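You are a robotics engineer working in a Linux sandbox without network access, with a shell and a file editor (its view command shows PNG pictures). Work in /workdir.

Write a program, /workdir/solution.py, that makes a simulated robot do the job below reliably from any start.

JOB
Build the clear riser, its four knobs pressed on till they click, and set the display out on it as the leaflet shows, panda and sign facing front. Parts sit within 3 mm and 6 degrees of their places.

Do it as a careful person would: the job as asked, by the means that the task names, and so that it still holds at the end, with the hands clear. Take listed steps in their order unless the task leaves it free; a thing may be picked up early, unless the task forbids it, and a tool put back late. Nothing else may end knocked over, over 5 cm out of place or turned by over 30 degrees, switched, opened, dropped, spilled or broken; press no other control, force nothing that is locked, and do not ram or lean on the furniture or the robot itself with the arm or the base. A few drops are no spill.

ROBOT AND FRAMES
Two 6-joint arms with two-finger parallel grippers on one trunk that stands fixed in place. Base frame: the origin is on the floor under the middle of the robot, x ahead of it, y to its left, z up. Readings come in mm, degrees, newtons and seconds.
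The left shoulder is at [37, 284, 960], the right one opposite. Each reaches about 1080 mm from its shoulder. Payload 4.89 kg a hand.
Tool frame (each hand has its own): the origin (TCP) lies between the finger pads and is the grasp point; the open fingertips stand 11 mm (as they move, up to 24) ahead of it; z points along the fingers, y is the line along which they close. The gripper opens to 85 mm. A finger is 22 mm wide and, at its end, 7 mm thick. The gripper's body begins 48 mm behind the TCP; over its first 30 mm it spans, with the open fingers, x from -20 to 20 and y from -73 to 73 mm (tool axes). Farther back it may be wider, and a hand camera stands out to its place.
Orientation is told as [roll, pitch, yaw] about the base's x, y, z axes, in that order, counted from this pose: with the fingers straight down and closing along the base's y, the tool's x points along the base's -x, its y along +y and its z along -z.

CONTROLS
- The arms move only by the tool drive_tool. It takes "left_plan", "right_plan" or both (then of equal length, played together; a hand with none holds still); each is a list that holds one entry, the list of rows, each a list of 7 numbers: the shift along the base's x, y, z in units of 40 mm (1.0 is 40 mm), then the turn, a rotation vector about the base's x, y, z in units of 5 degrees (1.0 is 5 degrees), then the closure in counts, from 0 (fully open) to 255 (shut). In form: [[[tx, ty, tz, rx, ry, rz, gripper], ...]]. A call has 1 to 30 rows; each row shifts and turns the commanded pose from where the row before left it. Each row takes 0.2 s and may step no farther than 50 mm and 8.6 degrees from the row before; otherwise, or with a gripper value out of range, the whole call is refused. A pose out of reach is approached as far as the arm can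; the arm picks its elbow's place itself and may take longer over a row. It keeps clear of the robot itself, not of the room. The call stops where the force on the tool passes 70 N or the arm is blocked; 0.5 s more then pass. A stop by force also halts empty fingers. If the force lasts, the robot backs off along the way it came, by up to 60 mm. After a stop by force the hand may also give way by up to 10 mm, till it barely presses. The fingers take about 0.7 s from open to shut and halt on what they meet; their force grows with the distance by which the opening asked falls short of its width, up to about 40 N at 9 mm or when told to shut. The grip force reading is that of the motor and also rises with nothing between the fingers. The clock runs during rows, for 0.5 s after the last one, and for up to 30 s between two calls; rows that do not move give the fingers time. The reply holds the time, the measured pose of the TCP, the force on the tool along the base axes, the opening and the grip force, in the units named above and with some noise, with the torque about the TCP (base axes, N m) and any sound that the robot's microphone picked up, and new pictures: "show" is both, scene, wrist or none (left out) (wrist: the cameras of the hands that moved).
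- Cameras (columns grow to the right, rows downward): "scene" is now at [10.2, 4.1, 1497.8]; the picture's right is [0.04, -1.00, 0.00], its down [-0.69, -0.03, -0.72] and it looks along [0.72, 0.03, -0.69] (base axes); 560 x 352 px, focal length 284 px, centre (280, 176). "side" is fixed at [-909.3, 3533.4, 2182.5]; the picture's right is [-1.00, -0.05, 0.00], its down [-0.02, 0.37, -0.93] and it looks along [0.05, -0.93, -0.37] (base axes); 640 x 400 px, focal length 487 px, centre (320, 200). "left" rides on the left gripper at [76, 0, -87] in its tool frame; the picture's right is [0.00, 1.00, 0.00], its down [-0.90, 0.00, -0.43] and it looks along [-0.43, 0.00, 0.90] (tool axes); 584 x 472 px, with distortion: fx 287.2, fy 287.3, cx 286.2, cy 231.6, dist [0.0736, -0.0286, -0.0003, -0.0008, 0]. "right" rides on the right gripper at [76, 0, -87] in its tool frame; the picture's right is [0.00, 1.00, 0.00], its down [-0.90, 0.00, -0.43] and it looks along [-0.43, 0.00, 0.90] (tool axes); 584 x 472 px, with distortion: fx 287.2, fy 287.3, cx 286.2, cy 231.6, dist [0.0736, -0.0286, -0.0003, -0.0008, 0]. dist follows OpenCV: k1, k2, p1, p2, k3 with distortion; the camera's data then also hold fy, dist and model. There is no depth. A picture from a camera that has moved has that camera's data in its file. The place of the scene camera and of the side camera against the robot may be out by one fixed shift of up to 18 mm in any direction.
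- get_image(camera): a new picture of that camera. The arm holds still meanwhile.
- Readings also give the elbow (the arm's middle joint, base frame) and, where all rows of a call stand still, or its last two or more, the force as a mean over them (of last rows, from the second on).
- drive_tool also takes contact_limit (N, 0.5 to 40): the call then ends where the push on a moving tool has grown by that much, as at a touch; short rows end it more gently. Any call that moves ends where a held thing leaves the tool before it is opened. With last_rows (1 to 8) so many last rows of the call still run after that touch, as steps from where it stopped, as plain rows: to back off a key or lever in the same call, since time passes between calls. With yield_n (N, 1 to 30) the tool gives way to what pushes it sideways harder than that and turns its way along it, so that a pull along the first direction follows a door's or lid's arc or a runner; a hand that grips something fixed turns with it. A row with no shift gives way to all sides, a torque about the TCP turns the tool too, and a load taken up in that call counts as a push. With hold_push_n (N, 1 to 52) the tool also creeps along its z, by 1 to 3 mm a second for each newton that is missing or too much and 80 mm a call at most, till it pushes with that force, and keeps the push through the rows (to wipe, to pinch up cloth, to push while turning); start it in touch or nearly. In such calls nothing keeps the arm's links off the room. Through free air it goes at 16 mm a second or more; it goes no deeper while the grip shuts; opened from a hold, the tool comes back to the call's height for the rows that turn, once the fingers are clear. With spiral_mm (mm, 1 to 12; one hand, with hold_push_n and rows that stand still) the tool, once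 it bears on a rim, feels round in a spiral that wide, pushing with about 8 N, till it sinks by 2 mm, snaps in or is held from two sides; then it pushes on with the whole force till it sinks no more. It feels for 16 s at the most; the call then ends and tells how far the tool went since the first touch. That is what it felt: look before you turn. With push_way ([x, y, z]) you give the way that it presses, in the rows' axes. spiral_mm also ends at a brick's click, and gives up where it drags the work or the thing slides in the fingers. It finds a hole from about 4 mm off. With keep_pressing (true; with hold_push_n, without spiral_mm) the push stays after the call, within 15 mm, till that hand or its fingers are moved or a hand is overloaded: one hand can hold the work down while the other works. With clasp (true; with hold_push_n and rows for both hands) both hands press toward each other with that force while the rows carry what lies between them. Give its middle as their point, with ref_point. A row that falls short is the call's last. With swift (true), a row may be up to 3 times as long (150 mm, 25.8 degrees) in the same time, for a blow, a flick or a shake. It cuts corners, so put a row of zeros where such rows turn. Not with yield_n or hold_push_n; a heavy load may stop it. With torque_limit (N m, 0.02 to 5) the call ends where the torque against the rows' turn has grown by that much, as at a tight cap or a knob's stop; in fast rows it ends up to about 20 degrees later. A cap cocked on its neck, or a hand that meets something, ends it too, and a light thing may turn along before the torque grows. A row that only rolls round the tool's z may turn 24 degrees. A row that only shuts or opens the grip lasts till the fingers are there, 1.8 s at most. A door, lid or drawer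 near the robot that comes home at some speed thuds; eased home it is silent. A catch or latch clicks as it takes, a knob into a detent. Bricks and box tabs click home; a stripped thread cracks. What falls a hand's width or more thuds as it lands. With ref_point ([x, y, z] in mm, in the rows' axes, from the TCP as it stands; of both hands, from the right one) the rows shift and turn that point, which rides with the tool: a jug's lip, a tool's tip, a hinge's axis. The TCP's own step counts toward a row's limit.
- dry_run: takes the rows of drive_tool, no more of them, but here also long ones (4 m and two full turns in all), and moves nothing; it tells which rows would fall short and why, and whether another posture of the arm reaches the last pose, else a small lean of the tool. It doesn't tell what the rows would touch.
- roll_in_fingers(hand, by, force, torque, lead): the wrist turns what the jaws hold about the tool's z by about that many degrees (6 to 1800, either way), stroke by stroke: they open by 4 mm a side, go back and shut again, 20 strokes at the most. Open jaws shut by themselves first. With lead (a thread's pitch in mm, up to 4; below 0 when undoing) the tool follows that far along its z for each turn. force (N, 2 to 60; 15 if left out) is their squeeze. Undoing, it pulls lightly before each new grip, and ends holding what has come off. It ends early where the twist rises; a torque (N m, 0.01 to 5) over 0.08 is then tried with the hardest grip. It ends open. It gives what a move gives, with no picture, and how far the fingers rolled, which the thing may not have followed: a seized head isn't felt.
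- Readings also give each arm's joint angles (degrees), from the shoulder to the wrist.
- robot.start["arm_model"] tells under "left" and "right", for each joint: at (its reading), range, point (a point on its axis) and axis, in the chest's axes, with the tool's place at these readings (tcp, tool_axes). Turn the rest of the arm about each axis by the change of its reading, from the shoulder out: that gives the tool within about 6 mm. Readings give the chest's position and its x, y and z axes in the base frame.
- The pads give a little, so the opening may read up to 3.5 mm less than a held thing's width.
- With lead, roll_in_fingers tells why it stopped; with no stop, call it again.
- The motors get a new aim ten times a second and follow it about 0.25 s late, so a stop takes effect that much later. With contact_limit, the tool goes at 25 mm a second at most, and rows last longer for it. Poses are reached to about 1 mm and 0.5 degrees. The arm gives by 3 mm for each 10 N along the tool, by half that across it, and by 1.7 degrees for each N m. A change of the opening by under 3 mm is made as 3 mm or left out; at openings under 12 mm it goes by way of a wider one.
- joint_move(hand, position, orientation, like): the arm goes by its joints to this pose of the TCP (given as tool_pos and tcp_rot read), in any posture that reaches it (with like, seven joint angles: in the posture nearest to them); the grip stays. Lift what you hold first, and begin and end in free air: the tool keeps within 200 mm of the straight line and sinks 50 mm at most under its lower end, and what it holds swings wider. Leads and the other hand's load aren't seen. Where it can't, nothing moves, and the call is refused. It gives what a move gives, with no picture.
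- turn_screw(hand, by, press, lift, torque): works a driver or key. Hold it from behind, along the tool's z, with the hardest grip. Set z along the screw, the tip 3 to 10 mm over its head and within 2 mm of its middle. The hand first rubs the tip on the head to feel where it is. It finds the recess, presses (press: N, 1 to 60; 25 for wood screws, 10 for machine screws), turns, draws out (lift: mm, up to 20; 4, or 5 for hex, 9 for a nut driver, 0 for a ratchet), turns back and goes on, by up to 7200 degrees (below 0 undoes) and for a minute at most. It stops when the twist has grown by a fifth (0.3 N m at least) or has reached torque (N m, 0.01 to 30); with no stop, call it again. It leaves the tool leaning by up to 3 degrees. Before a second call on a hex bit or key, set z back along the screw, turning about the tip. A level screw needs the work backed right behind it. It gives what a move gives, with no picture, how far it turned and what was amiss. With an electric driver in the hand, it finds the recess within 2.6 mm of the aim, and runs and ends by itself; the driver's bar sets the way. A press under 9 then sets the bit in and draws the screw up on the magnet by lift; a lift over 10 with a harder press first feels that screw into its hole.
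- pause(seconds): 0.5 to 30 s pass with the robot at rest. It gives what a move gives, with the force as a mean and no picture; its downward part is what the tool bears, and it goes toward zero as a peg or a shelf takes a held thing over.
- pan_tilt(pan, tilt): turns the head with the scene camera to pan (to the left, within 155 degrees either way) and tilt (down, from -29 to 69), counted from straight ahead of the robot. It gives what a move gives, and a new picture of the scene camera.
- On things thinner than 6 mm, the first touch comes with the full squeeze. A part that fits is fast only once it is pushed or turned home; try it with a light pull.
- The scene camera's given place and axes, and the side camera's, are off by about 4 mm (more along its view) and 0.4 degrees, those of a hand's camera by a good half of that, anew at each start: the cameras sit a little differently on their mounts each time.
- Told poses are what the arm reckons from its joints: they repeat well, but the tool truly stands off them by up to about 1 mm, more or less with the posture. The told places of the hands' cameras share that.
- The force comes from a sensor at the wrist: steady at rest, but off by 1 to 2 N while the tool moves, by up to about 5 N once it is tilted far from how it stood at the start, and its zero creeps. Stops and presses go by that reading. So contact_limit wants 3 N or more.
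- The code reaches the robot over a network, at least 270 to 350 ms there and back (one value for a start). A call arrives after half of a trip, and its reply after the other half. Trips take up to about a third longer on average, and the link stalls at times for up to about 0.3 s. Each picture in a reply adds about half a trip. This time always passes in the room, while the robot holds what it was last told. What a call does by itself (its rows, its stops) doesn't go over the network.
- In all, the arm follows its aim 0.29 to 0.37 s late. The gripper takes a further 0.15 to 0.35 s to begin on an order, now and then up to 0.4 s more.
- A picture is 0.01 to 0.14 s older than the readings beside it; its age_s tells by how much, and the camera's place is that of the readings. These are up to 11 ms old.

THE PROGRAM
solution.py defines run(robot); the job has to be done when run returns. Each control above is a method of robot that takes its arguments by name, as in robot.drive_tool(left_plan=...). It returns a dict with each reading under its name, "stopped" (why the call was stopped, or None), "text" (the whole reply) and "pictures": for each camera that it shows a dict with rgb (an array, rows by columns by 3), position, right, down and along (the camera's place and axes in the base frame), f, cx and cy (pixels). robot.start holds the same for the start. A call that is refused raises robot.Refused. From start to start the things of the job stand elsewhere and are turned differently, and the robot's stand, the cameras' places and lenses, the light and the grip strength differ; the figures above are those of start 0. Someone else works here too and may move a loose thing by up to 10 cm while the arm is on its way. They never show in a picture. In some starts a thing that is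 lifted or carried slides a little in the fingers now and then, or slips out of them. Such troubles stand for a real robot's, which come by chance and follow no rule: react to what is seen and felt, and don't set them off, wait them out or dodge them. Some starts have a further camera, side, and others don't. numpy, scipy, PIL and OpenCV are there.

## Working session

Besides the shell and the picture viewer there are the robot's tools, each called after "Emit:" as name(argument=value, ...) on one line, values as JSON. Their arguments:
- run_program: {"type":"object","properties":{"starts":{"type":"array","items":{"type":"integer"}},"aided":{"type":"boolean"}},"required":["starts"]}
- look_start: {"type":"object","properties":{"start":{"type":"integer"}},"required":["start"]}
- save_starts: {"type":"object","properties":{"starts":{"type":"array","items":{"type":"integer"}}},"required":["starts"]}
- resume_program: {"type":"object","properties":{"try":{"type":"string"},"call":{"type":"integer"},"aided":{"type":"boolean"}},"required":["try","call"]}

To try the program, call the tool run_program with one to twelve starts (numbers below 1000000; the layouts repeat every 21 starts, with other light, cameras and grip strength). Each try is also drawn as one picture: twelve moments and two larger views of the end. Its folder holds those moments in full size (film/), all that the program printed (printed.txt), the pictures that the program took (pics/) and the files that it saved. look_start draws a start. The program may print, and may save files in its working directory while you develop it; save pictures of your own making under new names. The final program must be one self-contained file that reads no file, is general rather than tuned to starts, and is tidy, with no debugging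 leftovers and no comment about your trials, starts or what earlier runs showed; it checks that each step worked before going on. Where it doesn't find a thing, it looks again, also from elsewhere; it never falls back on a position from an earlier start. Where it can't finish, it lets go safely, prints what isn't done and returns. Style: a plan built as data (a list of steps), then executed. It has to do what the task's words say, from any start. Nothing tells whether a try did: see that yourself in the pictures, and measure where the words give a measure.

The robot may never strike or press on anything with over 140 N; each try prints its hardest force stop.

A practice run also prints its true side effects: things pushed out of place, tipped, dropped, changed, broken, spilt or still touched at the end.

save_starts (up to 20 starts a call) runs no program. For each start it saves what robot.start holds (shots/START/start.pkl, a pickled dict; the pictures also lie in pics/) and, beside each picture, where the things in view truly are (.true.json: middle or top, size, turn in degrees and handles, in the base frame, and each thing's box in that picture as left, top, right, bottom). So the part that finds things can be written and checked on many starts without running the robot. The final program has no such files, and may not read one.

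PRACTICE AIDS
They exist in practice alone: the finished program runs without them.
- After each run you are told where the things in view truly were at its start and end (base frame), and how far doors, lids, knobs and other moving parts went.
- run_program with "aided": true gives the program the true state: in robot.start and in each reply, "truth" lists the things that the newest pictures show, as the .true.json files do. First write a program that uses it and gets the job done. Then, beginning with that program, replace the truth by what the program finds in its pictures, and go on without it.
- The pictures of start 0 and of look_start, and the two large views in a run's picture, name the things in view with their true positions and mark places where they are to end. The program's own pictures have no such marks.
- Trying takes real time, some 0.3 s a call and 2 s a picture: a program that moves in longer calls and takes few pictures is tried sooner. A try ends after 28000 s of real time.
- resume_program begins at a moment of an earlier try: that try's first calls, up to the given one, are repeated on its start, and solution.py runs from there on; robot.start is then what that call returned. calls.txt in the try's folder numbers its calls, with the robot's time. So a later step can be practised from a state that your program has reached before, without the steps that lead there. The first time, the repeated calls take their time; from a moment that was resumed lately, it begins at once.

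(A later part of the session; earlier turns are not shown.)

Emit:
run_program(starts=[121,122,123,124,126,127,128,129,130,131,132,133], aided=false)

```text
start 121: the program ran to its end; ended at 1220 s after 446 calls; force stops 0; side effects: none; picture: runs/042_start121/film.png
truly, at the start (base frame, mm): riser plinth middle [998.0, -78.0, 756.0], turned 3.0 degrees; riser post middle [937.0, 489.0, 801.0], turned -101.0 degrees; riser post middle [928.0, 442.0, 801.0], turned -101.0 degrees; riser post middle [918.0, 395.0, 801.0], turned -101.0 degrees; riser post middle [909.0, 347.0, 801.0], turned -101.0 degrees; clear riser deck middle [682.0, 28.0, 755.0], turned -90.0 degrees; small cocoa tub middle [990.0, -247.0, 784.0], turned -21.0 degrees; small cocoa tub middle [774.0, -451.0, 784.0], turned -56.0 degrees; panda ornament middle [877.0, -475.0, 780.0], turned -95.0 degrees; oblong sweet dish middle [1001.0, -384.0, 750.0], turned 140.0 degrees; foil truffle middle [733.0, -341.0, 750.0], turned 19.0 degrees; foil truffle middle [851.0, -223.0, 750.0], turned 99.0 degrees; foil truffle middle [873.0, -291.0, 750.0], turned -133.0 degrees; roast sample tin middle [716.0, 413.0, 771.0], turned 134.0 degrees; roast sample tin middle [749.0, 311.0, 771.0], turned 110.0 degrees; roast sample tin middle [787.0, 120.0, 771.0], turned 122.0 degrees
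truly, at the end (base frame, mm): riser plinth middle [811.0, 4.0, 756.0], turned -87.0 degrees; riser post middle [817.0, -159.0, 803.0], turned -147.0 degrees; riser post middle [799.0, 167.0, 803.0], turned -116.0 degrees; riser post middle [893.0, -154.0, 803.0], turned -131.0 degrees; riser post middle [875.0, 171.0, 803.0], turned -117.0 degrees; clear riser deck middle [845.0, 6.0, 860.0], turned -87.0 degrees; small cocoa tub middle [837.0, 118.0, 894.0], turned -87.0 degrees; small cocoa tub middle [841.0, 49.0, 894.0], turned -87.0 degrees; panda ornament middle [845.0, -21.0, 890.0], turned -87.0 degrees; oblong sweet dish middle [849.0, -97.0, 860.0], turned 93.0 degrees; foil truffle middle [878.0, -94.0, 864.0], turned 19.0 degrees; foil truffle middle [849.0, -97.0, 864.0], turned 117.0 degrees; foil truffle middle [819.0, -99.0, 864.0], turned -114.0 degrees; roast sample tin middle [745.0, 126.0, 777.0], turned 122.0 degrees; roast sample tin middle [748.0, 55.0, 777.0], turned 83.0 degrees; roast sample tin middle [752.0, -14.0, 777.0], turned 95.0 degrees
0 setbacks; ['The riser is built and the display is set out.']

start 122: the program ran to its end; ended at 1217 s after 492 calls; force stops 0; side effects: none; picture: runs/042_start122/film.png
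truly, at the start (base frame, mm): riser plinth middle [867.0, 47.0, 756.0], turned -90.0 degrees; riser post middle [972.0, 442.0, 801.0], turned -107.0 degrees; riser post middle [957.0, 396.0, 801.0], turned -107.0 degrees; riser post middle [943.0, 351.0, 801.0], turned -107.0 degrees; riser post middle [929.0, 305.0, 801.0], turned -107.0 degrees; clear riser deck middle [677.0, 39.0, 755.0], turned -91.0 degrees; small cocoa tub middle [1036.0, -65.0, 784.0], turned -69.0 degrees; small cocoa tub middle [1039.0, -158.0, 784.0], turned -139.0 degrees; panda ornament middle [703.0, -443.0, 780.0], turned -54.0 degrees; oblong sweet dish middle [857.0, -232.0, 750.0], turned -127.0 degrees; foil truffle middle [1008.0, -310.0, 750.0], turned -138.0 degrees; foil truffle middle [979.0, -374.0, 750.0], turned 77.0 degrees; foil truffle middle [700.0, -199.0, 750.0], turned -94.0 degrees; roast sample tin middle [679.0, 376.0, 771.0], turned 99.0 degrees; roast sample tin middle [743.0, 524.0, 771.0], turned -11.0 degrees; roast sample tin middle [686.0, 280.0, 771.0], turned 149.0 degrees
truly, at the end (base frame, mm): riser plinth middle [807.0, 40.0, 756.0], turned -90.0 degrees; riser post middle [805.0, -123.0, 803.0], turned -150.0 degrees; riser post middle [804.0, 204.0, 803.0], turned -119.0 degrees; riser post middle [881.0, -123.0, 803.0], turned -151.0 degrees; riser post middle [880.0, 204.0, 803.0], turned -119.0 degrees; clear riser deck middle [841.0, 41.0, 860.0], turned -90.0 degrees; small cocoa tub middle [838.0, 153.0, 894.0], turned -90.0 degrees; small cocoa tub middle [839.0, 84.0, 894.0], turned -90.0 degrees; panda ornament middle [839.0, 13.0, 890.0], turned -89.0 degrees; oblong sweet dish middle [838.0, -62.0, 860.0], turned -90.0 degrees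; foil truffle middle [810.0, -61.0, 864.0], turned -123.0 degrees; foil truffle middle [868.0, -61.0, 864.0], turned 74.0 degrees; foil truffle middle [839.0, -61.0, 864.0], turned -78.0 degrees; roast sample tin middle [746.0, 165.0, 777.0], turned 85.0 degrees; roast sample tin middle [748.0, 95.0, 777.0], turned -41.0 degrees; roast sample tin middle [747.0, 25.0, 777.0], turned 135.0 degrees
0 setbacks; ['The riser is built and the display is set out.']

start 123: the program ran to its end; ended at 1428 s after 541 calls; force stops 0; side effects: none; picture: runs/042_start123/film.png
truly, at the start (base frame, mm): riser plinth middle [1011.0, 111.0, 756.0], turned 0.0 degrees; riser post middle [922.0, 511.0, 801.0], turned -84.0 degrees; riser post middle [927.0, 463.0, 801.0], turned -84.0 degrees; riser post middle [931.0, 416.0, 801.0], turned -84.0 degrees; riser post middle [936.0, 368.0, 801.0], turned -84.0 degrees; clear riser deck middle [733.0, 150.0, 755.0], turned -88.0 degrees; small cocoa tub middle [884.0, -72.0, 784.0], turned 137.0 degrees; small cocoa tub middle [828.0, -299.0, 784.0], turned 123.0 degrees; panda ornament middle [914.0, -353.0, 780.0], turned -173.0 degrees; oblong sweet dish middle [869.0, -190.0, 750.0], turned -43.0 degrees; foil truffle middle [984.0, -146.0, 750.0], turned -117.0 degrees; foil truffle middle [618.0, -183.0, 750.0], turned 113.0 degrees; foil truffle middle [750.0, -374.0, 750.0], turned 168.0 degrees; roast sample tin middle [935.0, 653.0, 771.0], turned 1.0 degrees; roast sample tin middle [678.0, 536.0, 771.0], turned 92.0 degrees; roast sample tin middle [866.0, 253.0, 771.0], turned -21.0 degrees
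truly, at the end (base frame, mm): riser plinth middle [806.0, 81.0, 756.0], turned -87.0 degrees; riser post middle [810.0, -82.0, 803.0], turned -118.0 degrees; riser post middle [796.0, 244.0, 803.0], turned -103.0 degrees; riser post middle [886.0, -78.0, 803.0], turned 167.0 degrees; riser post middle [872.0, 247.0, 803.0], turned -87.0 degrees; clear riser deck middle [840.0, 82.0, 860.0], turned -87.0 degrees; small cocoa tub middle [833.0, 194.0, 894.0], turned 92.0 degrees; small cocoa tub middle [835.0, 125.0, 894.0], turned 93.0 degrees; panda ornament middle [840.0, 54.0, 890.0], turned -87.0 degrees; oblong sweet dish middle [842.0, -21.0, 860.0], turned -88.0 degrees; foil truffle middle [843.0, -20.0, 864.0], turned -55.0 degrees; roast sample tin middle [741.0, 203.0, 777.0], turned -43.0 degrees; roast sample tin middle [744.0, 133.0, 777.0], turned 50.0 degrees; roast sample tin middle [747.0, 63.0, 777.0], turned -34.0 degrees; cocoa sign middle [750.0, -30.0, 790.0], turned -87.0 degrees; riser knob middle [886.0, -78.0, 859.0], turned 51.0 degrees
1 setbacks; ['The riser is built and the display is set out.']

start 124: the program ran to its end; ended at 1091 s after 432 calls; force stops 0; side effects: none; picture: runs/042_start124/film.png
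truly, at the start (base frame, mm): riser plinth middle [881.0, 56.0, 756.0], turned -83.0 degrees; riser post middle [920.0, 457.0, 801.0], turned -68.0 degrees; riser post middle [937.0, 412.0, 801.0], turned -68.0 degrees; riser post middle [955.0, 368.0, 801.0], turned -68.0 degrees; riser post middle [973.0, 323.0, 801.0], turned -68.0 degrees; clear riser deck middle [686.0, 14.0, 755.0], turned -89.0 degrees; small cocoa tub middle [961.0, -199.0, 784.0], turned -113.0 degrees; small cocoa tub middle [719.0, -431.0, 784.0], turned 135.0 degrees; panda ornament middle [941.0, -403.0, 780.0], turned 138.0 degrees; oblong sweet dish middle [784.0, -215.0, 750.0], turned -94.0 degrees; foil truffle middle [1028.0, -257.0, 750.0], turned 113.0 degrees; foil truffle middle [892.0, -232.0, 750.0], turned 153.0 degrees; foil truffle middle [963.0, -276.0, 750.0], turned 82.0 degrees; roast sample tin middle [771.0, 555.0, 771.0], turned 111.0 degrees; roast sample tin middle [731.0, 392.0, 771.0], turned -1.0 degrees; roast sample tin middle [667.0, 374.0, 771.0], turned 72.0 degrees
truly, at the end (base frame, mm): riser plinth middle [806.0, 51.0, 756.0], turned -89.0 degrees; riser post middle [806.0, -112.0, 803.0], turned -105.0 degrees; riser post middle [801.0, 214.0, 803.0], turned -72.0 degrees; riser post middle [882.0, -111.0, 803.0], turned -164.0 degrees; riser post middle [876.0, 215.0, 803.0], turned -75.0 degrees; clear riser deck middle [841.0, 52.0, 860.0], turned -89.0 degrees; small cocoa tub middle [836.0, 163.0, 894.0], turned -89.0 degrees; small cocoa tub middle [838.0, 95.0, 894.0], turned 91.0 degrees; panda ornament middle [838.0, 24.0, 890.0], turned -89.0 degrees; oblong sweet dish middle [840.0, -52.0, 860.0], turned -89.0 degrees; foil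 truffle middle [840.0, -52.0, 864.0], turned 169.0 degrees; foil truffle middle [810.0, -52.0, 864.0], turned 100.0 degrees; roast sample tin middle [745.0, 175.0, 777.0], turned 98.0 degrees; roast sample tin middle [746.0, 104.0, 777.0], turned -30.0 degrees; roast sample tin middle [747.0, 34.0, 777.0], turned 29.0 degrees; cocoa sign middle [748.0, -61.0, 790.0], turned -89.0 degrees
0 setbacks; ['The riser is built and the display is set out.']

start 126: the program ran to its end; ended at 1228 s after 464 calls; force stops 0; side effects: none; picture: runs/042_start126/film.png
truly, at the start (base frame, mm): riser plinth middle [903.0, 40.0, 756.0], turned -91.0 degrees; riser post middle [956.0, 454.0, 801.0], turned -89.0 degrees; riser post middle [956.0, 406.0, 801.0], turned -89.0 degrees; riser post middle [957.0, 358.0, 801.0], turned -89.0 degrees; riser post middle [958.0, 310.0, 801.0], turned -89.0 degrees; clear riser deck middle [688.0, 64.0, 755.0], turned 97.0 degrees; small cocoa tub middle [789.0, -239.0, 784.0], turned -104.0 degrees; small cocoa tub middle [968.0, -341.0, 784.0], turned 11.0 degrees; panda ornament middle [854.0, -469.0, 780.0], turned 110.0 degrees; oblong sweet dish middle [653.0, -201.0, 750.0], turned 82.0 degrees; foil truffle middle [660.0, -376.0, 750.0], turned 139.0 degrees; foil truffle middle [856.0, -224.0, 750.0], turned 96.0 degrees; foil truffle middle [882.0, -393.0, 750.0], turned -79.0 degrees; roast sample tin middle [784.0, 308.0, 771.0], turned -175.0 degrees; roast sample tin middle [787.0, 554.0, 771.0], turned 82.0 degrees; roast sample tin middle [705.0, 303.0, 771.0], turned 136.0 degrees
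truly, at the end (base frame, mm): riser plinth middle [796.0, 52.0, 756.0], turned -90.0 degrees; riser post middle [793.0, -110.0, 803.0], turned -120.0 degrees; riser post middle [793.0, 216.0, 803.0], turned -105.0 degrees; riser post middle [869.0, -110.0, 803.0], turned -180.0 degrees; riser post middle [869.0, 215.0, 803.0], turned -91.0 degrees; clear riser deck middle [831.0, 52.0, 860.0], turned -90.0 degrees; small cocoa tub middle [828.0, 166.0, 894.0], turned -90.0 degrees; small cocoa tub middle [829.0, 96.0, 894.0], turned 90.0 degrees; panda ornament middle [828.0, 23.0, 890.0], turned -90.0 degrees; oblong sweet dish middle [828.0, -50.0, 860.0], turned 90.0 degrees; roast sample tin middle [736.0, 178.0, 777.0], turned 172.0 degrees; roast sample tin middle [737.0, 108.0, 777.0], turned 52.0 degrees; roast sample tin middle [736.0, 38.0, 777.0], turned 90.0 degrees; cocoa sign middle [735.0, -57.0, 790.0], turned -90.0 degrees; riser knob middle [869.0, 215.0, 859.0], turned -170.0 degrees; riser knob middle [793.0, 216.0, 859.0], turned -135.0 degrees
1 setbacks; ['The riser is built and the display is set out.']

start 127: the program ran to its end; ended at 1312 s after 486 calls; force stops 0; side effects: none; picture: runs/042_start127/film.png
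truly, at the start (base frame, mm): riser plinth middle [876.0, 27.0, 756.0], turned -90.0 degrees; riser post middle [939.0, 475.0, 801.0], turned -90.0 degrees; riser post middle [939.0, 427.0, 801.0], turned -90.0 degrees; riser post middle [938.0, 379.0, 801.0], turned -90.0 degrees; riser post middle [938.0, 331.0, 801.0], turned -90.0 degrees; clear riser deck middle [689.0, 26.0, 755.0], turned -93.0 degrees; small cocoa tub middle [920.0, -256.0, 784.0], turned -78.0 degrees; small cocoa tub middle [816.0, -359.0, 784.0], turned 62.0 degrees; panda ornament middle [674.0, -206.0, 780.0], turned -101.0 degrees; oblong sweet dish middle [816.0, -251.0, 750.0], turned -90.0 degrees; foil truffle middle [627.0, -301.0, 750.0], turned -73.0 degrees; foil truffle middle [983.0, -298.0, 750.0], turned -39.0 degrees; foil truffle middle [723.0, -460.0, 750.0], turned -142.0 degrees; roast sample tin middle [747.0, 532.0, 771.0], turned -28.0 degrees; roast sample tin middle [765.0, 286.0, 771.0], turned 31.0 degrees; roast sample tin middle [848.0, 566.0, 771.0], turned 125.0 degrees
truly, at the end (base frame, mm): riser plinth middle [802.0, 41.0, 756.0], turned -90.0 degrees; riser post middle [800.0, -122.0, 803.0], turned -135.0 degrees; riser post middle [799.0, 205.0, 803.0], turned -106.0 degrees; riser post middle [876.0, -122.0, 803.0], turned -152.0 degrees; riser post middle [875.0, 204.0, 803.0], turned -104.0 degrees; clear riser deck middle [837.0, 42.0, 860.0], turned -90.0 degrees; small cocoa tub middle [834.0, 154.0, 894.0], turned -90.0 degrees; small cocoa tub middle [835.0, 85.0, 894.0], turned 90.0 degrees; panda ornament middle [834.0, 13.0, 890.0], turned -90.0 degrees; oblong sweet dish middle [836.0, -61.0, 860.0], turned -90.0 degrees; roast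 sample tin middle [743.0, 166.0, 777.0], turned -43.0 degrees; roast sample tin middle [743.0, 96.0, 777.0], turned 17.0 degrees; roast sample tin middle [742.0, 26.0, 777.0], turned 79.0 degrees; cocoa sign middle [743.0, -69.0, 790.0], turned -90.0 degrees; riser knob middle [876.0, -122.0, 859.0], turned -141.0 degrees; riser knob middle [875.0, 204.0, 859.0], turned -86.0 degrees
1 setbacks; ['The riser is built and the display is set out.']

start 128: the program ran to its end; ended at 1187 s after 438 calls; force stops 0; side effects: none; picture: runs/042_start128/film.png
truly, at the start (base frame, mm): riser plinth middle [886.0, -51.0, 756.0], turned -95.0 degrees; riser post middle [924.0, 331.0, 801.0], turned -86.0 degrees; riser post middle [927.0, 283.0, 801.0], turned -86.0 degrees; riser post middle [930.0, 235.0, 801.0], turned -86.0 degrees; riser post middle [933.0, 187.0, 801.0], turned -86.0 degrees; clear riser deck middle [684.0, -63.0, 755.0], turned -95.0 degrees; small cocoa tub middle [868.0, -457.0, 784.0], turned 138.0 degrees; small cocoa tub middle [1133.0, -289.0, 784.0], turned 85.0 degrees; panda ornament middle [822.0, -323.0, 780.0], turned 153.0 degrees; oblong sweet dish middle [1026.0, -314.0, 750.0], turned 87.0 degrees; foil truffle middle [662.0, -339.0, 750.0], turned 154.0 degrees; foil truffle middle [755.0, -348.0, 750.0], turned -39.0 degrees; roast sample tin middle [681.0, 217.0, 771.0], turned -125.0 degrees; roast sample tin middle [940.0, 420.0, 771.0], turned 119.0 degrees; roast sample tin middle [774.0, 209.0, 771.0], turned 160.0 degrees; cocoa sign middle [716.0, -433.0, 776.0], turned -103.0 degrees
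truly, at the end (base frame, mm): riser plinth middle [803.0, -33.0, 756.0], turned -91.0 degrees; riser post middle [798.0, -196.0, 803.0], turned -121.0 degrees; riser post middle [803.0, 130.0, 803.0], turned -106.0 degrees; riser post middle [874.0, -197.0, 803.0], turned -135.0 degrees; riser post middle [878.0, 129.0, 803.0], turned -91.0 degrees; clear riser deck middle [838.0, -33.0, 860.0], turned -91.0 degrees; small cocoa tub middle [837.0, 79.0, 894.0], turned 89.0 degrees; small cocoa tub middle [837.0, 10.0, 894.0], turned 90.0 degrees; panda ornament middle [836.0, -62.0, 890.0], turned -90.0 degrees; oblong sweet dish middle [834.0, -137.0, 860.0], turned 89.0 degrees; foil truffle middle [863.0, -138.0, 864.0], turned -91.0 degrees; foil truffle middle [835.0, -137.0, 864.0], turned -25.0 degrees; roast sample tin middle [746.0, 92.0, 777.0], turned -141.0 degrees; roast sample tin middle [743.0, 22.0, 777.0], turned 90.0 degrees; roast sample tin middle [743.0, -49.0, 777.0], turned 115.0 degrees; cocoa sign middle [742.0, -142.0, 790.0], turned -90.0 degrees
0 setbacks; ['The riser is built and the display is set out.']

start 129: the program ran to its end; ended at 2536 s after 964 calls; force stops 0; side effects: none; picture: runs/042_start129/film.png
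truly, at the start (base frame, mm): riser plinth middle [879.0, -38.0, 756.0], turned -87.0 degrees; riser post middle [910.0, 384.0, 801.0], turned -84.0 degrees; riser post middle [915.0, 337.0, 801.0], turned -84.0 degrees; riser post middle [920.0, 289.0, 801.0], turned -84.0 degrees; riser post middle [926.0, 241.0, 801.0], turned -84.0 degrees; clear riser deck middle [690.0, -38.0, 755.0], turned -90.0 degrees; small cocoa tub middle [1060.0, -174.0, 784.0], turned 88.0 degrees; small cocoa tub middle [933.0, -379.0, 784.0], turned 168.0 degrees; panda ornament middle [742.0, -440.0, 780.0], turned -159.0 degrees; oblong sweet dish middle [846.0, -344.0, 750.0], turned -179.0 degrees; foil truffle middle [810.0, -425.0, 750.0], turned -88.0 degrees; foil truffle middle [1017.0, -425.0, 750.0], turned 54.0 degrees; foil truffle middle [673.0, -436.0, 750.0], turned -13.0 degrees; roast sample tin middle [703.0, 196.0, 771.0], turned 15.0 degrees; roast sample tin middle [707.0, 340.0, 771.0], turned 28.0 degrees; roast sample tin middle [995.0, 249.0, 771.0], turned 15.0 degrees
truly, at the end (base frame, mm): riser plinth middle [808.0, -36.0, 756.0], turned -89.0 degrees; riser post middle [807.0, -198.0, 803.0], turned -119.0 degrees; riser post middle [804.0, 127.0, 803.0], turned -90.0 degrees; riser post middle [883.0, -198.0, 803.0], turned -134.0 degrees; riser post middle [880.0, 128.0, 803.0], turned -89.0 degrees; clear riser deck middle [843.0, -35.0, 860.0], turned -89.0 degrees; small cocoa tub middle [839.0, 77.0, 894.0], turned 90.0 degrees; small cocoa tub middle [840.0, 7.0, 894.0], turned -90.0 degrees; panda ornament middle [841.0, -63.0, 890.0], turned -90.0 degrees; oblong sweet dish middle [842.0, -139.0, 860.0], turned -89.0 degrees; foil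 truffle middle [828.0, -138.0, 864.0], turned -47.0 degrees; foil truffle middle [872.0, -138.0, 864.0], turned 49.0 degrees; foil truffle middle [849.0, -140.0, 864.0], turned 86.0 degrees; roast sample tin middle [747.0, 90.0, 777.0], turned -3.0 degrees; roast sample tin middle [748.0, 19.0, 777.0], turned -1.0 degrees; roast sample tin middle [749.0, -51.0, 777.0], turned 0.0 degrees
20 setbacks; ['Stopped: there is no way to get at the truffle. Not done: look the display over; move the hands clear']

start 130: the program ran to its end; ended at 1276 s after 480 calls; force stops 0; side effects: none; picture: runs/042_start130/film.png
truly, at the start (base frame, mm): riser plinth middle [884.0, 151.0, 756.0], turned -85.0 degrees; riser post middle [947.0, 544.0, 801.0], turned -88.0 degrees; riser post middle [949.0, 496.0, 801.0], turned -88.0 degrees; riser post middle [950.0, 448.0, 801.0], turned -88.0 degrees; riser post middle [952.0, 400.0, 801.0], turned -88.0 degrees; clear riser deck middle [683.0, 71.0, 755.0], turned -92.0 degrees; small cocoa tub middle [972.0, -314.0, 784.0], turned 75.0 degrees; small cocoa tub middle [801.0, -259.0, 784.0], turned 12.0 degrees; panda ornament middle [717.0, -374.0, 780.0], turned -178.0 degrees; oblong sweet dish middle [852.0, -119.0, 750.0], turned 84.0 degrees; foil truffle middle [1003.0, -121.0, 750.0], turned 87.0 degrees; foil truffle middle [715.0, -293.0, 750.0], turned -11.0 degrees; foil truffle middle [730.0, -238.0, 750.0], turned -97.0 degrees; roast sample tin middle [952.0, 662.0, 771.0], turned 32.0 degrees; roast sample tin middle [730.0, 471.0, 771.0], turned 39.0 degrees; roast sample tin middle [800.0, 601.0, 771.0], turned -165.0 degrees
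truly, at the end (base frame, mm): riser plinth middle [802.0, 131.0, 756.0], turned -89.0 degrees; riser post middle [801.0, -31.0, 803.0], turned -135.0 degrees; riser post middle [797.0, 294.0, 803.0], turned -104.0 degrees; riser post middle [877.0, -30.0, 803.0], turned -134.0 degrees; riser post middle [872.0, 296.0, 803.0], turned -89.0 degrees; clear riser deck middle [836.0, 131.0, 860.0], turned -89.0 degrees; small cocoa tub middle [832.0, 243.0, 894.0], turned 91.0 degrees; small cocoa tub middle [833.0, 176.0, 894.0], turned 90.0 degrees; panda ornament middle [834.0, 104.0, 890.0], turned -89.0 degrees; oblong sweet dish middle [835.0, 28.0, 860.0], turned 91.0 degrees; foil truffle middle [834.0, 29.0, 864.0], turned 164.0 degrees; roast sample tin middle [741.0, 256.0, 777.0], turned 19.0 degrees; roast sample tin middle [741.0, 185.0, 777.0], turned 9.0 degrees; roast sample tin middle [742.0, 116.0, 777.0], turned 151.0 degrees; cocoa sign middle [743.0, 22.0, 790.0], turned -89.0 degrees; riser knob middle [877.0, -30.0, 859.0], turned -102.0 degrees
1 setbacks; ['The riser is built and the display is set out.']

start 131: the program ran to its end; ended at 1056 s after 409 calls; force stops 0; side effects: none; picture: runs/042_start131/film.png
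truly, at the start (base frame, mm): riser plinth middle [873.0, -53.0, 756.0], turned -88.0 degrees; riser post middle [926.0, 346.0, 801.0], turned -94.0 degrees; riser post middle [923.0, 298.0, 801.0], turned -94.0 degrees; riser post middle [920.0, 251.0, 801.0], turned -94.0 degrees; riser post middle [917.0, 203.0, 801.0], turned -94.0 degrees; clear riser deck middle [685.0, -33.0, 755.0], turned -89.0 degrees; small cocoa tub middle [977.0, -318.0, 784.0], turned 6.0 degrees; small cocoa tub middle [677.0, -525.0, 784.0], turned -95.0 degrees; panda ornament middle [833.0, -313.0, 780.0], turned 145.0 degrees; oblong sweet dish middle [946.0, -425.0, 750.0], turned -15.0 degrees; foil truffle middle [1023.0, -213.0, 750.0], turned 121.0 degrees; foil truffle middle [693.0, -262.0, 750.0], turned 57.0 degrees; foil truffle middle [875.0, -454.0, 750.0], turned -3.0 degrees; roast sample tin middle [763.0, 355.0, 771.0], turned 117.0 degrees; roast sample tin middle [697.0, 335.0, 771.0], turned -49.0 degrees; roast sample tin middle [1003.0, 240.0, 771.0], turned -119.0 degrees
truly, at the end (base frame, mm): riser plinth middle [806.0, -50.0, 756.0], turned -90.0 degrees; riser post middle [804.0, -213.0, 803.0], turned -145.0 degrees; riser post middle [802.0, 113.0, 803.0], turned -105.0 degrees; riser post middle [880.0, -212.0, 803.0], turned -149.0 degrees; riser post middle [878.0, 114.0, 803.0], turned -94.0 degrees; clear riser deck middle [841.0, -50.0, 860.0], turned -90.0 degrees; small cocoa tub middle [838.0, 63.0, 894.0], turned 91.0 degrees; small cocoa tub middle [837.0, -7.0, 894.0], turned -89.0 degrees; panda ornament middle [839.0, -78.0, 890.0], turned -90.0 degrees; oblong sweet dish middle [839.0, -154.0, 860.0], turned -90.0 degrees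; foil truffle middle [868.0, -154.0, 864.0], turned 91.0 degrees; foil truffle middle [839.0, -153.0, 864.0], turned 72.0 degrees; foil truffle middle [811.0, -153.0, 864.0], turned 16.0 degrees; roast sample tin middle [747.0, 74.0, 777.0], turned 103.0 degrees; roast sample tin middle [746.0, 5.0, 777.0], turned -79.0 degrees; roast sample tin middle [747.0, -65.0, 777.0], turned -163.0 degrees
0 setbacks; ['The riser is built and the display is set out.']

start 132: the program ran to its end; ended at 1091 s after 425 calls; force stops 0; side effects: none; picture: runs/042_start132/film.png
truly, at the start (base frame, mm): riser plinth middle [885.0, -33.0, 756.0], turned -87.0 degrees; riser post middle [930.0, 358.0, 801.0], turned -88.0 degrees; riser post middle [931.0, 310.0, 801.0], turned -88.0 degrees; riser post middle [933.0, 262.0, 801.0], turned -88.0 degrees; riser post middle [934.0, 214.0, 801.0], turned -88.0 degrees; clear riser deck middle [672.0, -51.0, 755.0], turned -89.0 degrees; small cocoa tub middle [841.0, -503.0, 784.0], turned 95.0 degrees; small cocoa tub middle [850.0, -406.0, 784.0], turned -45.0 degrees; panda ornament middle [813.0, -301.0, 780.0], turned -164.0 degrees; oblong sweet dish middle [958.0, -344.0, 750.0], turned -30.0 degrees; foil truffle middle [699.0, -500.0, 750.0], turned 53.0 degrees; foil truffle middle [731.0, -312.0, 750.0], turned -170.0 degrees; foil truffle middle [777.0, -383.0, 750.0], turned 49.0 degrees; roast sample tin middle [737.0, 444.0, 771.0], turned -21.0 degrees; roast sample tin middle [761.0, 272.0, 771.0], turned 4.0 degrees; roast sample tin middle [680.0, 369.0, 771.0], turned 160.0 degrees
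truly, at the end (base frame, mm): riser plinth middle [804.0, -8.0, 756.0], turned -90.0 degrees; riser post middle [802.0, -170.0, 803.0], turned -119.0 degrees; riser post middle [800.0, 156.0, 803.0], turned -105.0 degrees; riser post middle [878.0, -170.0, 803.0], turned -134.0 degrees; riser post middle [876.0, 155.0, 803.0], turned -90.0 degrees; clear riser deck middle [839.0, -7.0, 860.0], turned -90.0 degrees; small cocoa tub middle [836.0, 105.0, 894.0], turned 90.0 degrees; small cocoa tub middle [835.0, 35.0, 894.0], turned -89.0 degrees; panda ornament middle [837.0, -35.0, 890.0], turned -90.0 degrees; oblong sweet dish middle [836.0, -110.0, 860.0], turned -90.0 degrees; foil truffle middle [837.0, -109.0, 864.0], turned -155.0 degrees; foil truffle middle [808.0, -110.0, 864.0], turned 72.0 degrees; roast sample tin middle [743.0, 117.0, 777.0], turned -36.0 degrees; roast sample tin middle [744.0, 48.0, 777.0], turned -10.0 degrees; roast sample tin middle [744.0, -24.0, 777.0], turned 131.0 degrees; cocoa sign middle [745.0, -119.0, 790.0], turned -90.0 degrees
0 setbacks; ['The riser is built and the display is set out.']

start 133: the program ran to its end; ended at 1212 s after 466 calls; force stops 0; side effects: none; picture: runs/042_start133/film.png
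truly, at the start (base frame, mm): riser plinth middle [865.0, -21.0, 756.0], turned -91.0 degrees; riser post middle [902.0, 451.0, 801.0], turned -87.0 degrees; riser post middle [904.0, 403.0, 801.0], turned -87.0 degrees; riser post middle [907.0, 355.0, 801.0], turned -87.0 degrees; riser post middle [909.0, 307.0, 801.0], turned -87.0 degrees; clear riser deck middle [678.0, 46.0, 755.0], turned -94.0 degrees; small cocoa tub middle [788.0, -397.0, 784.0], turned -48.0 degrees; small cocoa tub middle [656.0, -419.0, 784.0], turned -171.0 degrees; panda ornament middle [871.0, -351.0, 780.0], turned 104.0 degrees; oblong sweet dish middle [1058.0, -297.0, 750.0], turned 175.0 degrees; foil truffle middle [943.0, -277.0, 750.0], turned -143.0 degrees; foil truffle middle [1013.0, -386.0, 750.0], turned -180.0 degrees; foil truffle middle [912.0, -417.0, 750.0], turned -93.0 degrees; roast sample tin middle [694.0, 343.0, 771.0], turned 82.0 degrees; roast sample tin middle [696.0, 276.0, 771.0], turned -31.0 degrees; roast sample tin middle [807.0, 493.0, 771.0], turned -12.0 degrees
truly, at the end (base frame, mm): riser plinth middle [806.0, 18.0, 756.0], turned -90.0 degrees; riser post middle [803.0, -146.0, 803.0], turned -135.0 degrees; riser post middle [804.0, 181.0, 803.0], turned -105.0 degrees; riser post middle [879.0, -146.0, 803.0], turned -165.0 degrees; riser post middle [879.0, 180.0, 803.0], turned -90.0 degrees; clear riser deck middle [840.0, 18.0, 860.0], turned -90.0 degrees; small cocoa tub middle [838.0, 130.0, 894.0], turned -90.0 degrees; small cocoa tub middle [837.0, 62.0, 894.0], turned -90.0 degrees; panda ornament middle [839.0, -11.0, 890.0], turned -91.0 degrees; oblong sweet dish middle [837.0, -86.0, 860.0], turned -90.0 degrees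; foil truffle middle [836.0, -85.0, 864.0], turned -128.0 degrees; foil truffle middle [866.0, -85.0, 864.0], turned -163.0 degrees; foil truffle middle [809.0, -86.0, 864.0], turned -64.0 degrees; roast sample tin middle [746.0, 143.0, 777.0], turned 65.0 degrees; roast sample tin middle [747.0, 73.0, 777.0], turned -46.0 degrees; roast sample tin middle [746.0, 2.0, 777.0], turned -57.0 degrees
1 setbacks; ['The riser is built and the display is set out.']
```

```bash
cd /workdir; for d in runs/042_start*; do echo $d; grep PRINT $d/log.txt | cut -c1-150; done; grep -n STEP runs/042_start129/log.txt | tail -8
```

```text
runs/042_start121
1219.6 PRINT The riser is built and the display is set out.
runs/042_start122
1216.8 PRINT The riser is built and the display is set out.
runs/042_start123
1250.7 PRINT lay truffle 3 in the dish: the truffle slipped out of the fingers; trying again
1427.6 PRINT The riser is built and the display is set out.
runs/042_start124
1090.5 PRINT The riser is built and the display is set out.
runs/042_start126
 755.4 PRINT set knob 4 on its post: the knob is not where it was; trying again
1227.0 PRINT The riser is built and the display is set out.
runs/042_start127
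 673.5 PRINT set knob 2 on its post: the knob slipped out of the fingers; trying again
1311.3 PRINT The riser is built and the display is set out.
runs/042_start128
1186.6 PRINT The riser is built and the display is set out.
runs/042_start129
1179.4 PRINT lay truffle 2 in the dish: the truffle slipped out of the fingers; trying again
1289.4 PRINT lay truffle 2 in the dish: the fingers did not close on the truffle as they should; trying again
1343.2 PRINT lay truffle 2 in the dish: the truffle slipped out of the fingers; trying again
1344.3 PRINT lay truffle 2 in the dish: the right arm did not get through (stopped in row 3 (right hand): the held thing left the tool; the commanded 
1400.4 PRINT lay truffle 2 in the dish: the fingers did not close on the truffle as they should; trying again
1461.9 PRINT lay truffle 2 in the dish: the fingers met something above the truffle; trying again
1547.1 PRINT lay truffle 3 in the dish: the dish is not where it was; trying again
1728.8 PRINT lay truffle 3 in the dish: the fingers met something above the truffle; trying again
1797.6 PRINT lay truffle 3 in the dish: the truffle is not where it was; trying again
1854.5 PRINT lay truffle 3 in the dish: the fingers did not close on the truffle as they should; trying again
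1910.5 PRINT lay truffle 3 in the dish: the fingers did not close on the truffle as they should; trying again
1966.6 PRINT lay truffle 3 in the dish: the fingers did not close on the truffle as they should; trying again
2027.1 PRINT lay truffle 3 in the dish: the fingers met something above the truffle; trying again
2090.2 PRINT lay truffle 3 in the dish: the fingers met something above the truffle; trying again
2153.0 PRINT lay truffle 3 in the dish: the fingers met something above the truffle; trying again
2217.7 PRINT lay truffle 3 in the dish: the fingers met something above the truffle; trying again
2275.6 PRINT lay truffle 3 in the dish: the fingers did not close on the truffle as they should; trying again
2341.1 PRINT look the display over: the truffle is not where it was; trying again
2388.8 PRINT look the display over: the truffle is not where it was; trying again
2436.0 PRINT look the display over: the truffle is not where it was; trying again
2535.6 PRINT Stopped: there is no way to get at the truffle. Not done: look the display over; move the hands clear
runs/042_start130
 739.2 PRINT set knob 4 on its post: the knob slipped out of the fingers; trying again
1275.7 PRINT The riser is built and the display is set out.
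runs/042_start131
1055.5 PRINT The riser is built and the display is set out.
runs/042_start132
1089.9 PRINT The riser is built and the display is set out.
runs/042_start133
 448.4 PRINT set the yellow tin in its socket: the yellow tin is not where it was; trying again
1211.7 PRINT The riser is built and the display is set out.
519: 935.1 STEP set the green tub on its mark call 359
539: 975.2 STEP set the red tub on its mark call 373
574:1037.6 STEP set the dish on its mark call 397
593:1071.7 STEP set the panda on its mark call 410
613:1108.7 STEP lay truffle 1 in the dish call 424
633:1137.9 STEP lay truffle 2 in the dish call 436
827:1523.3 STEP lay truffle 3 in the dish call 578
1260:2333.9 STEP look the display over call 890
```

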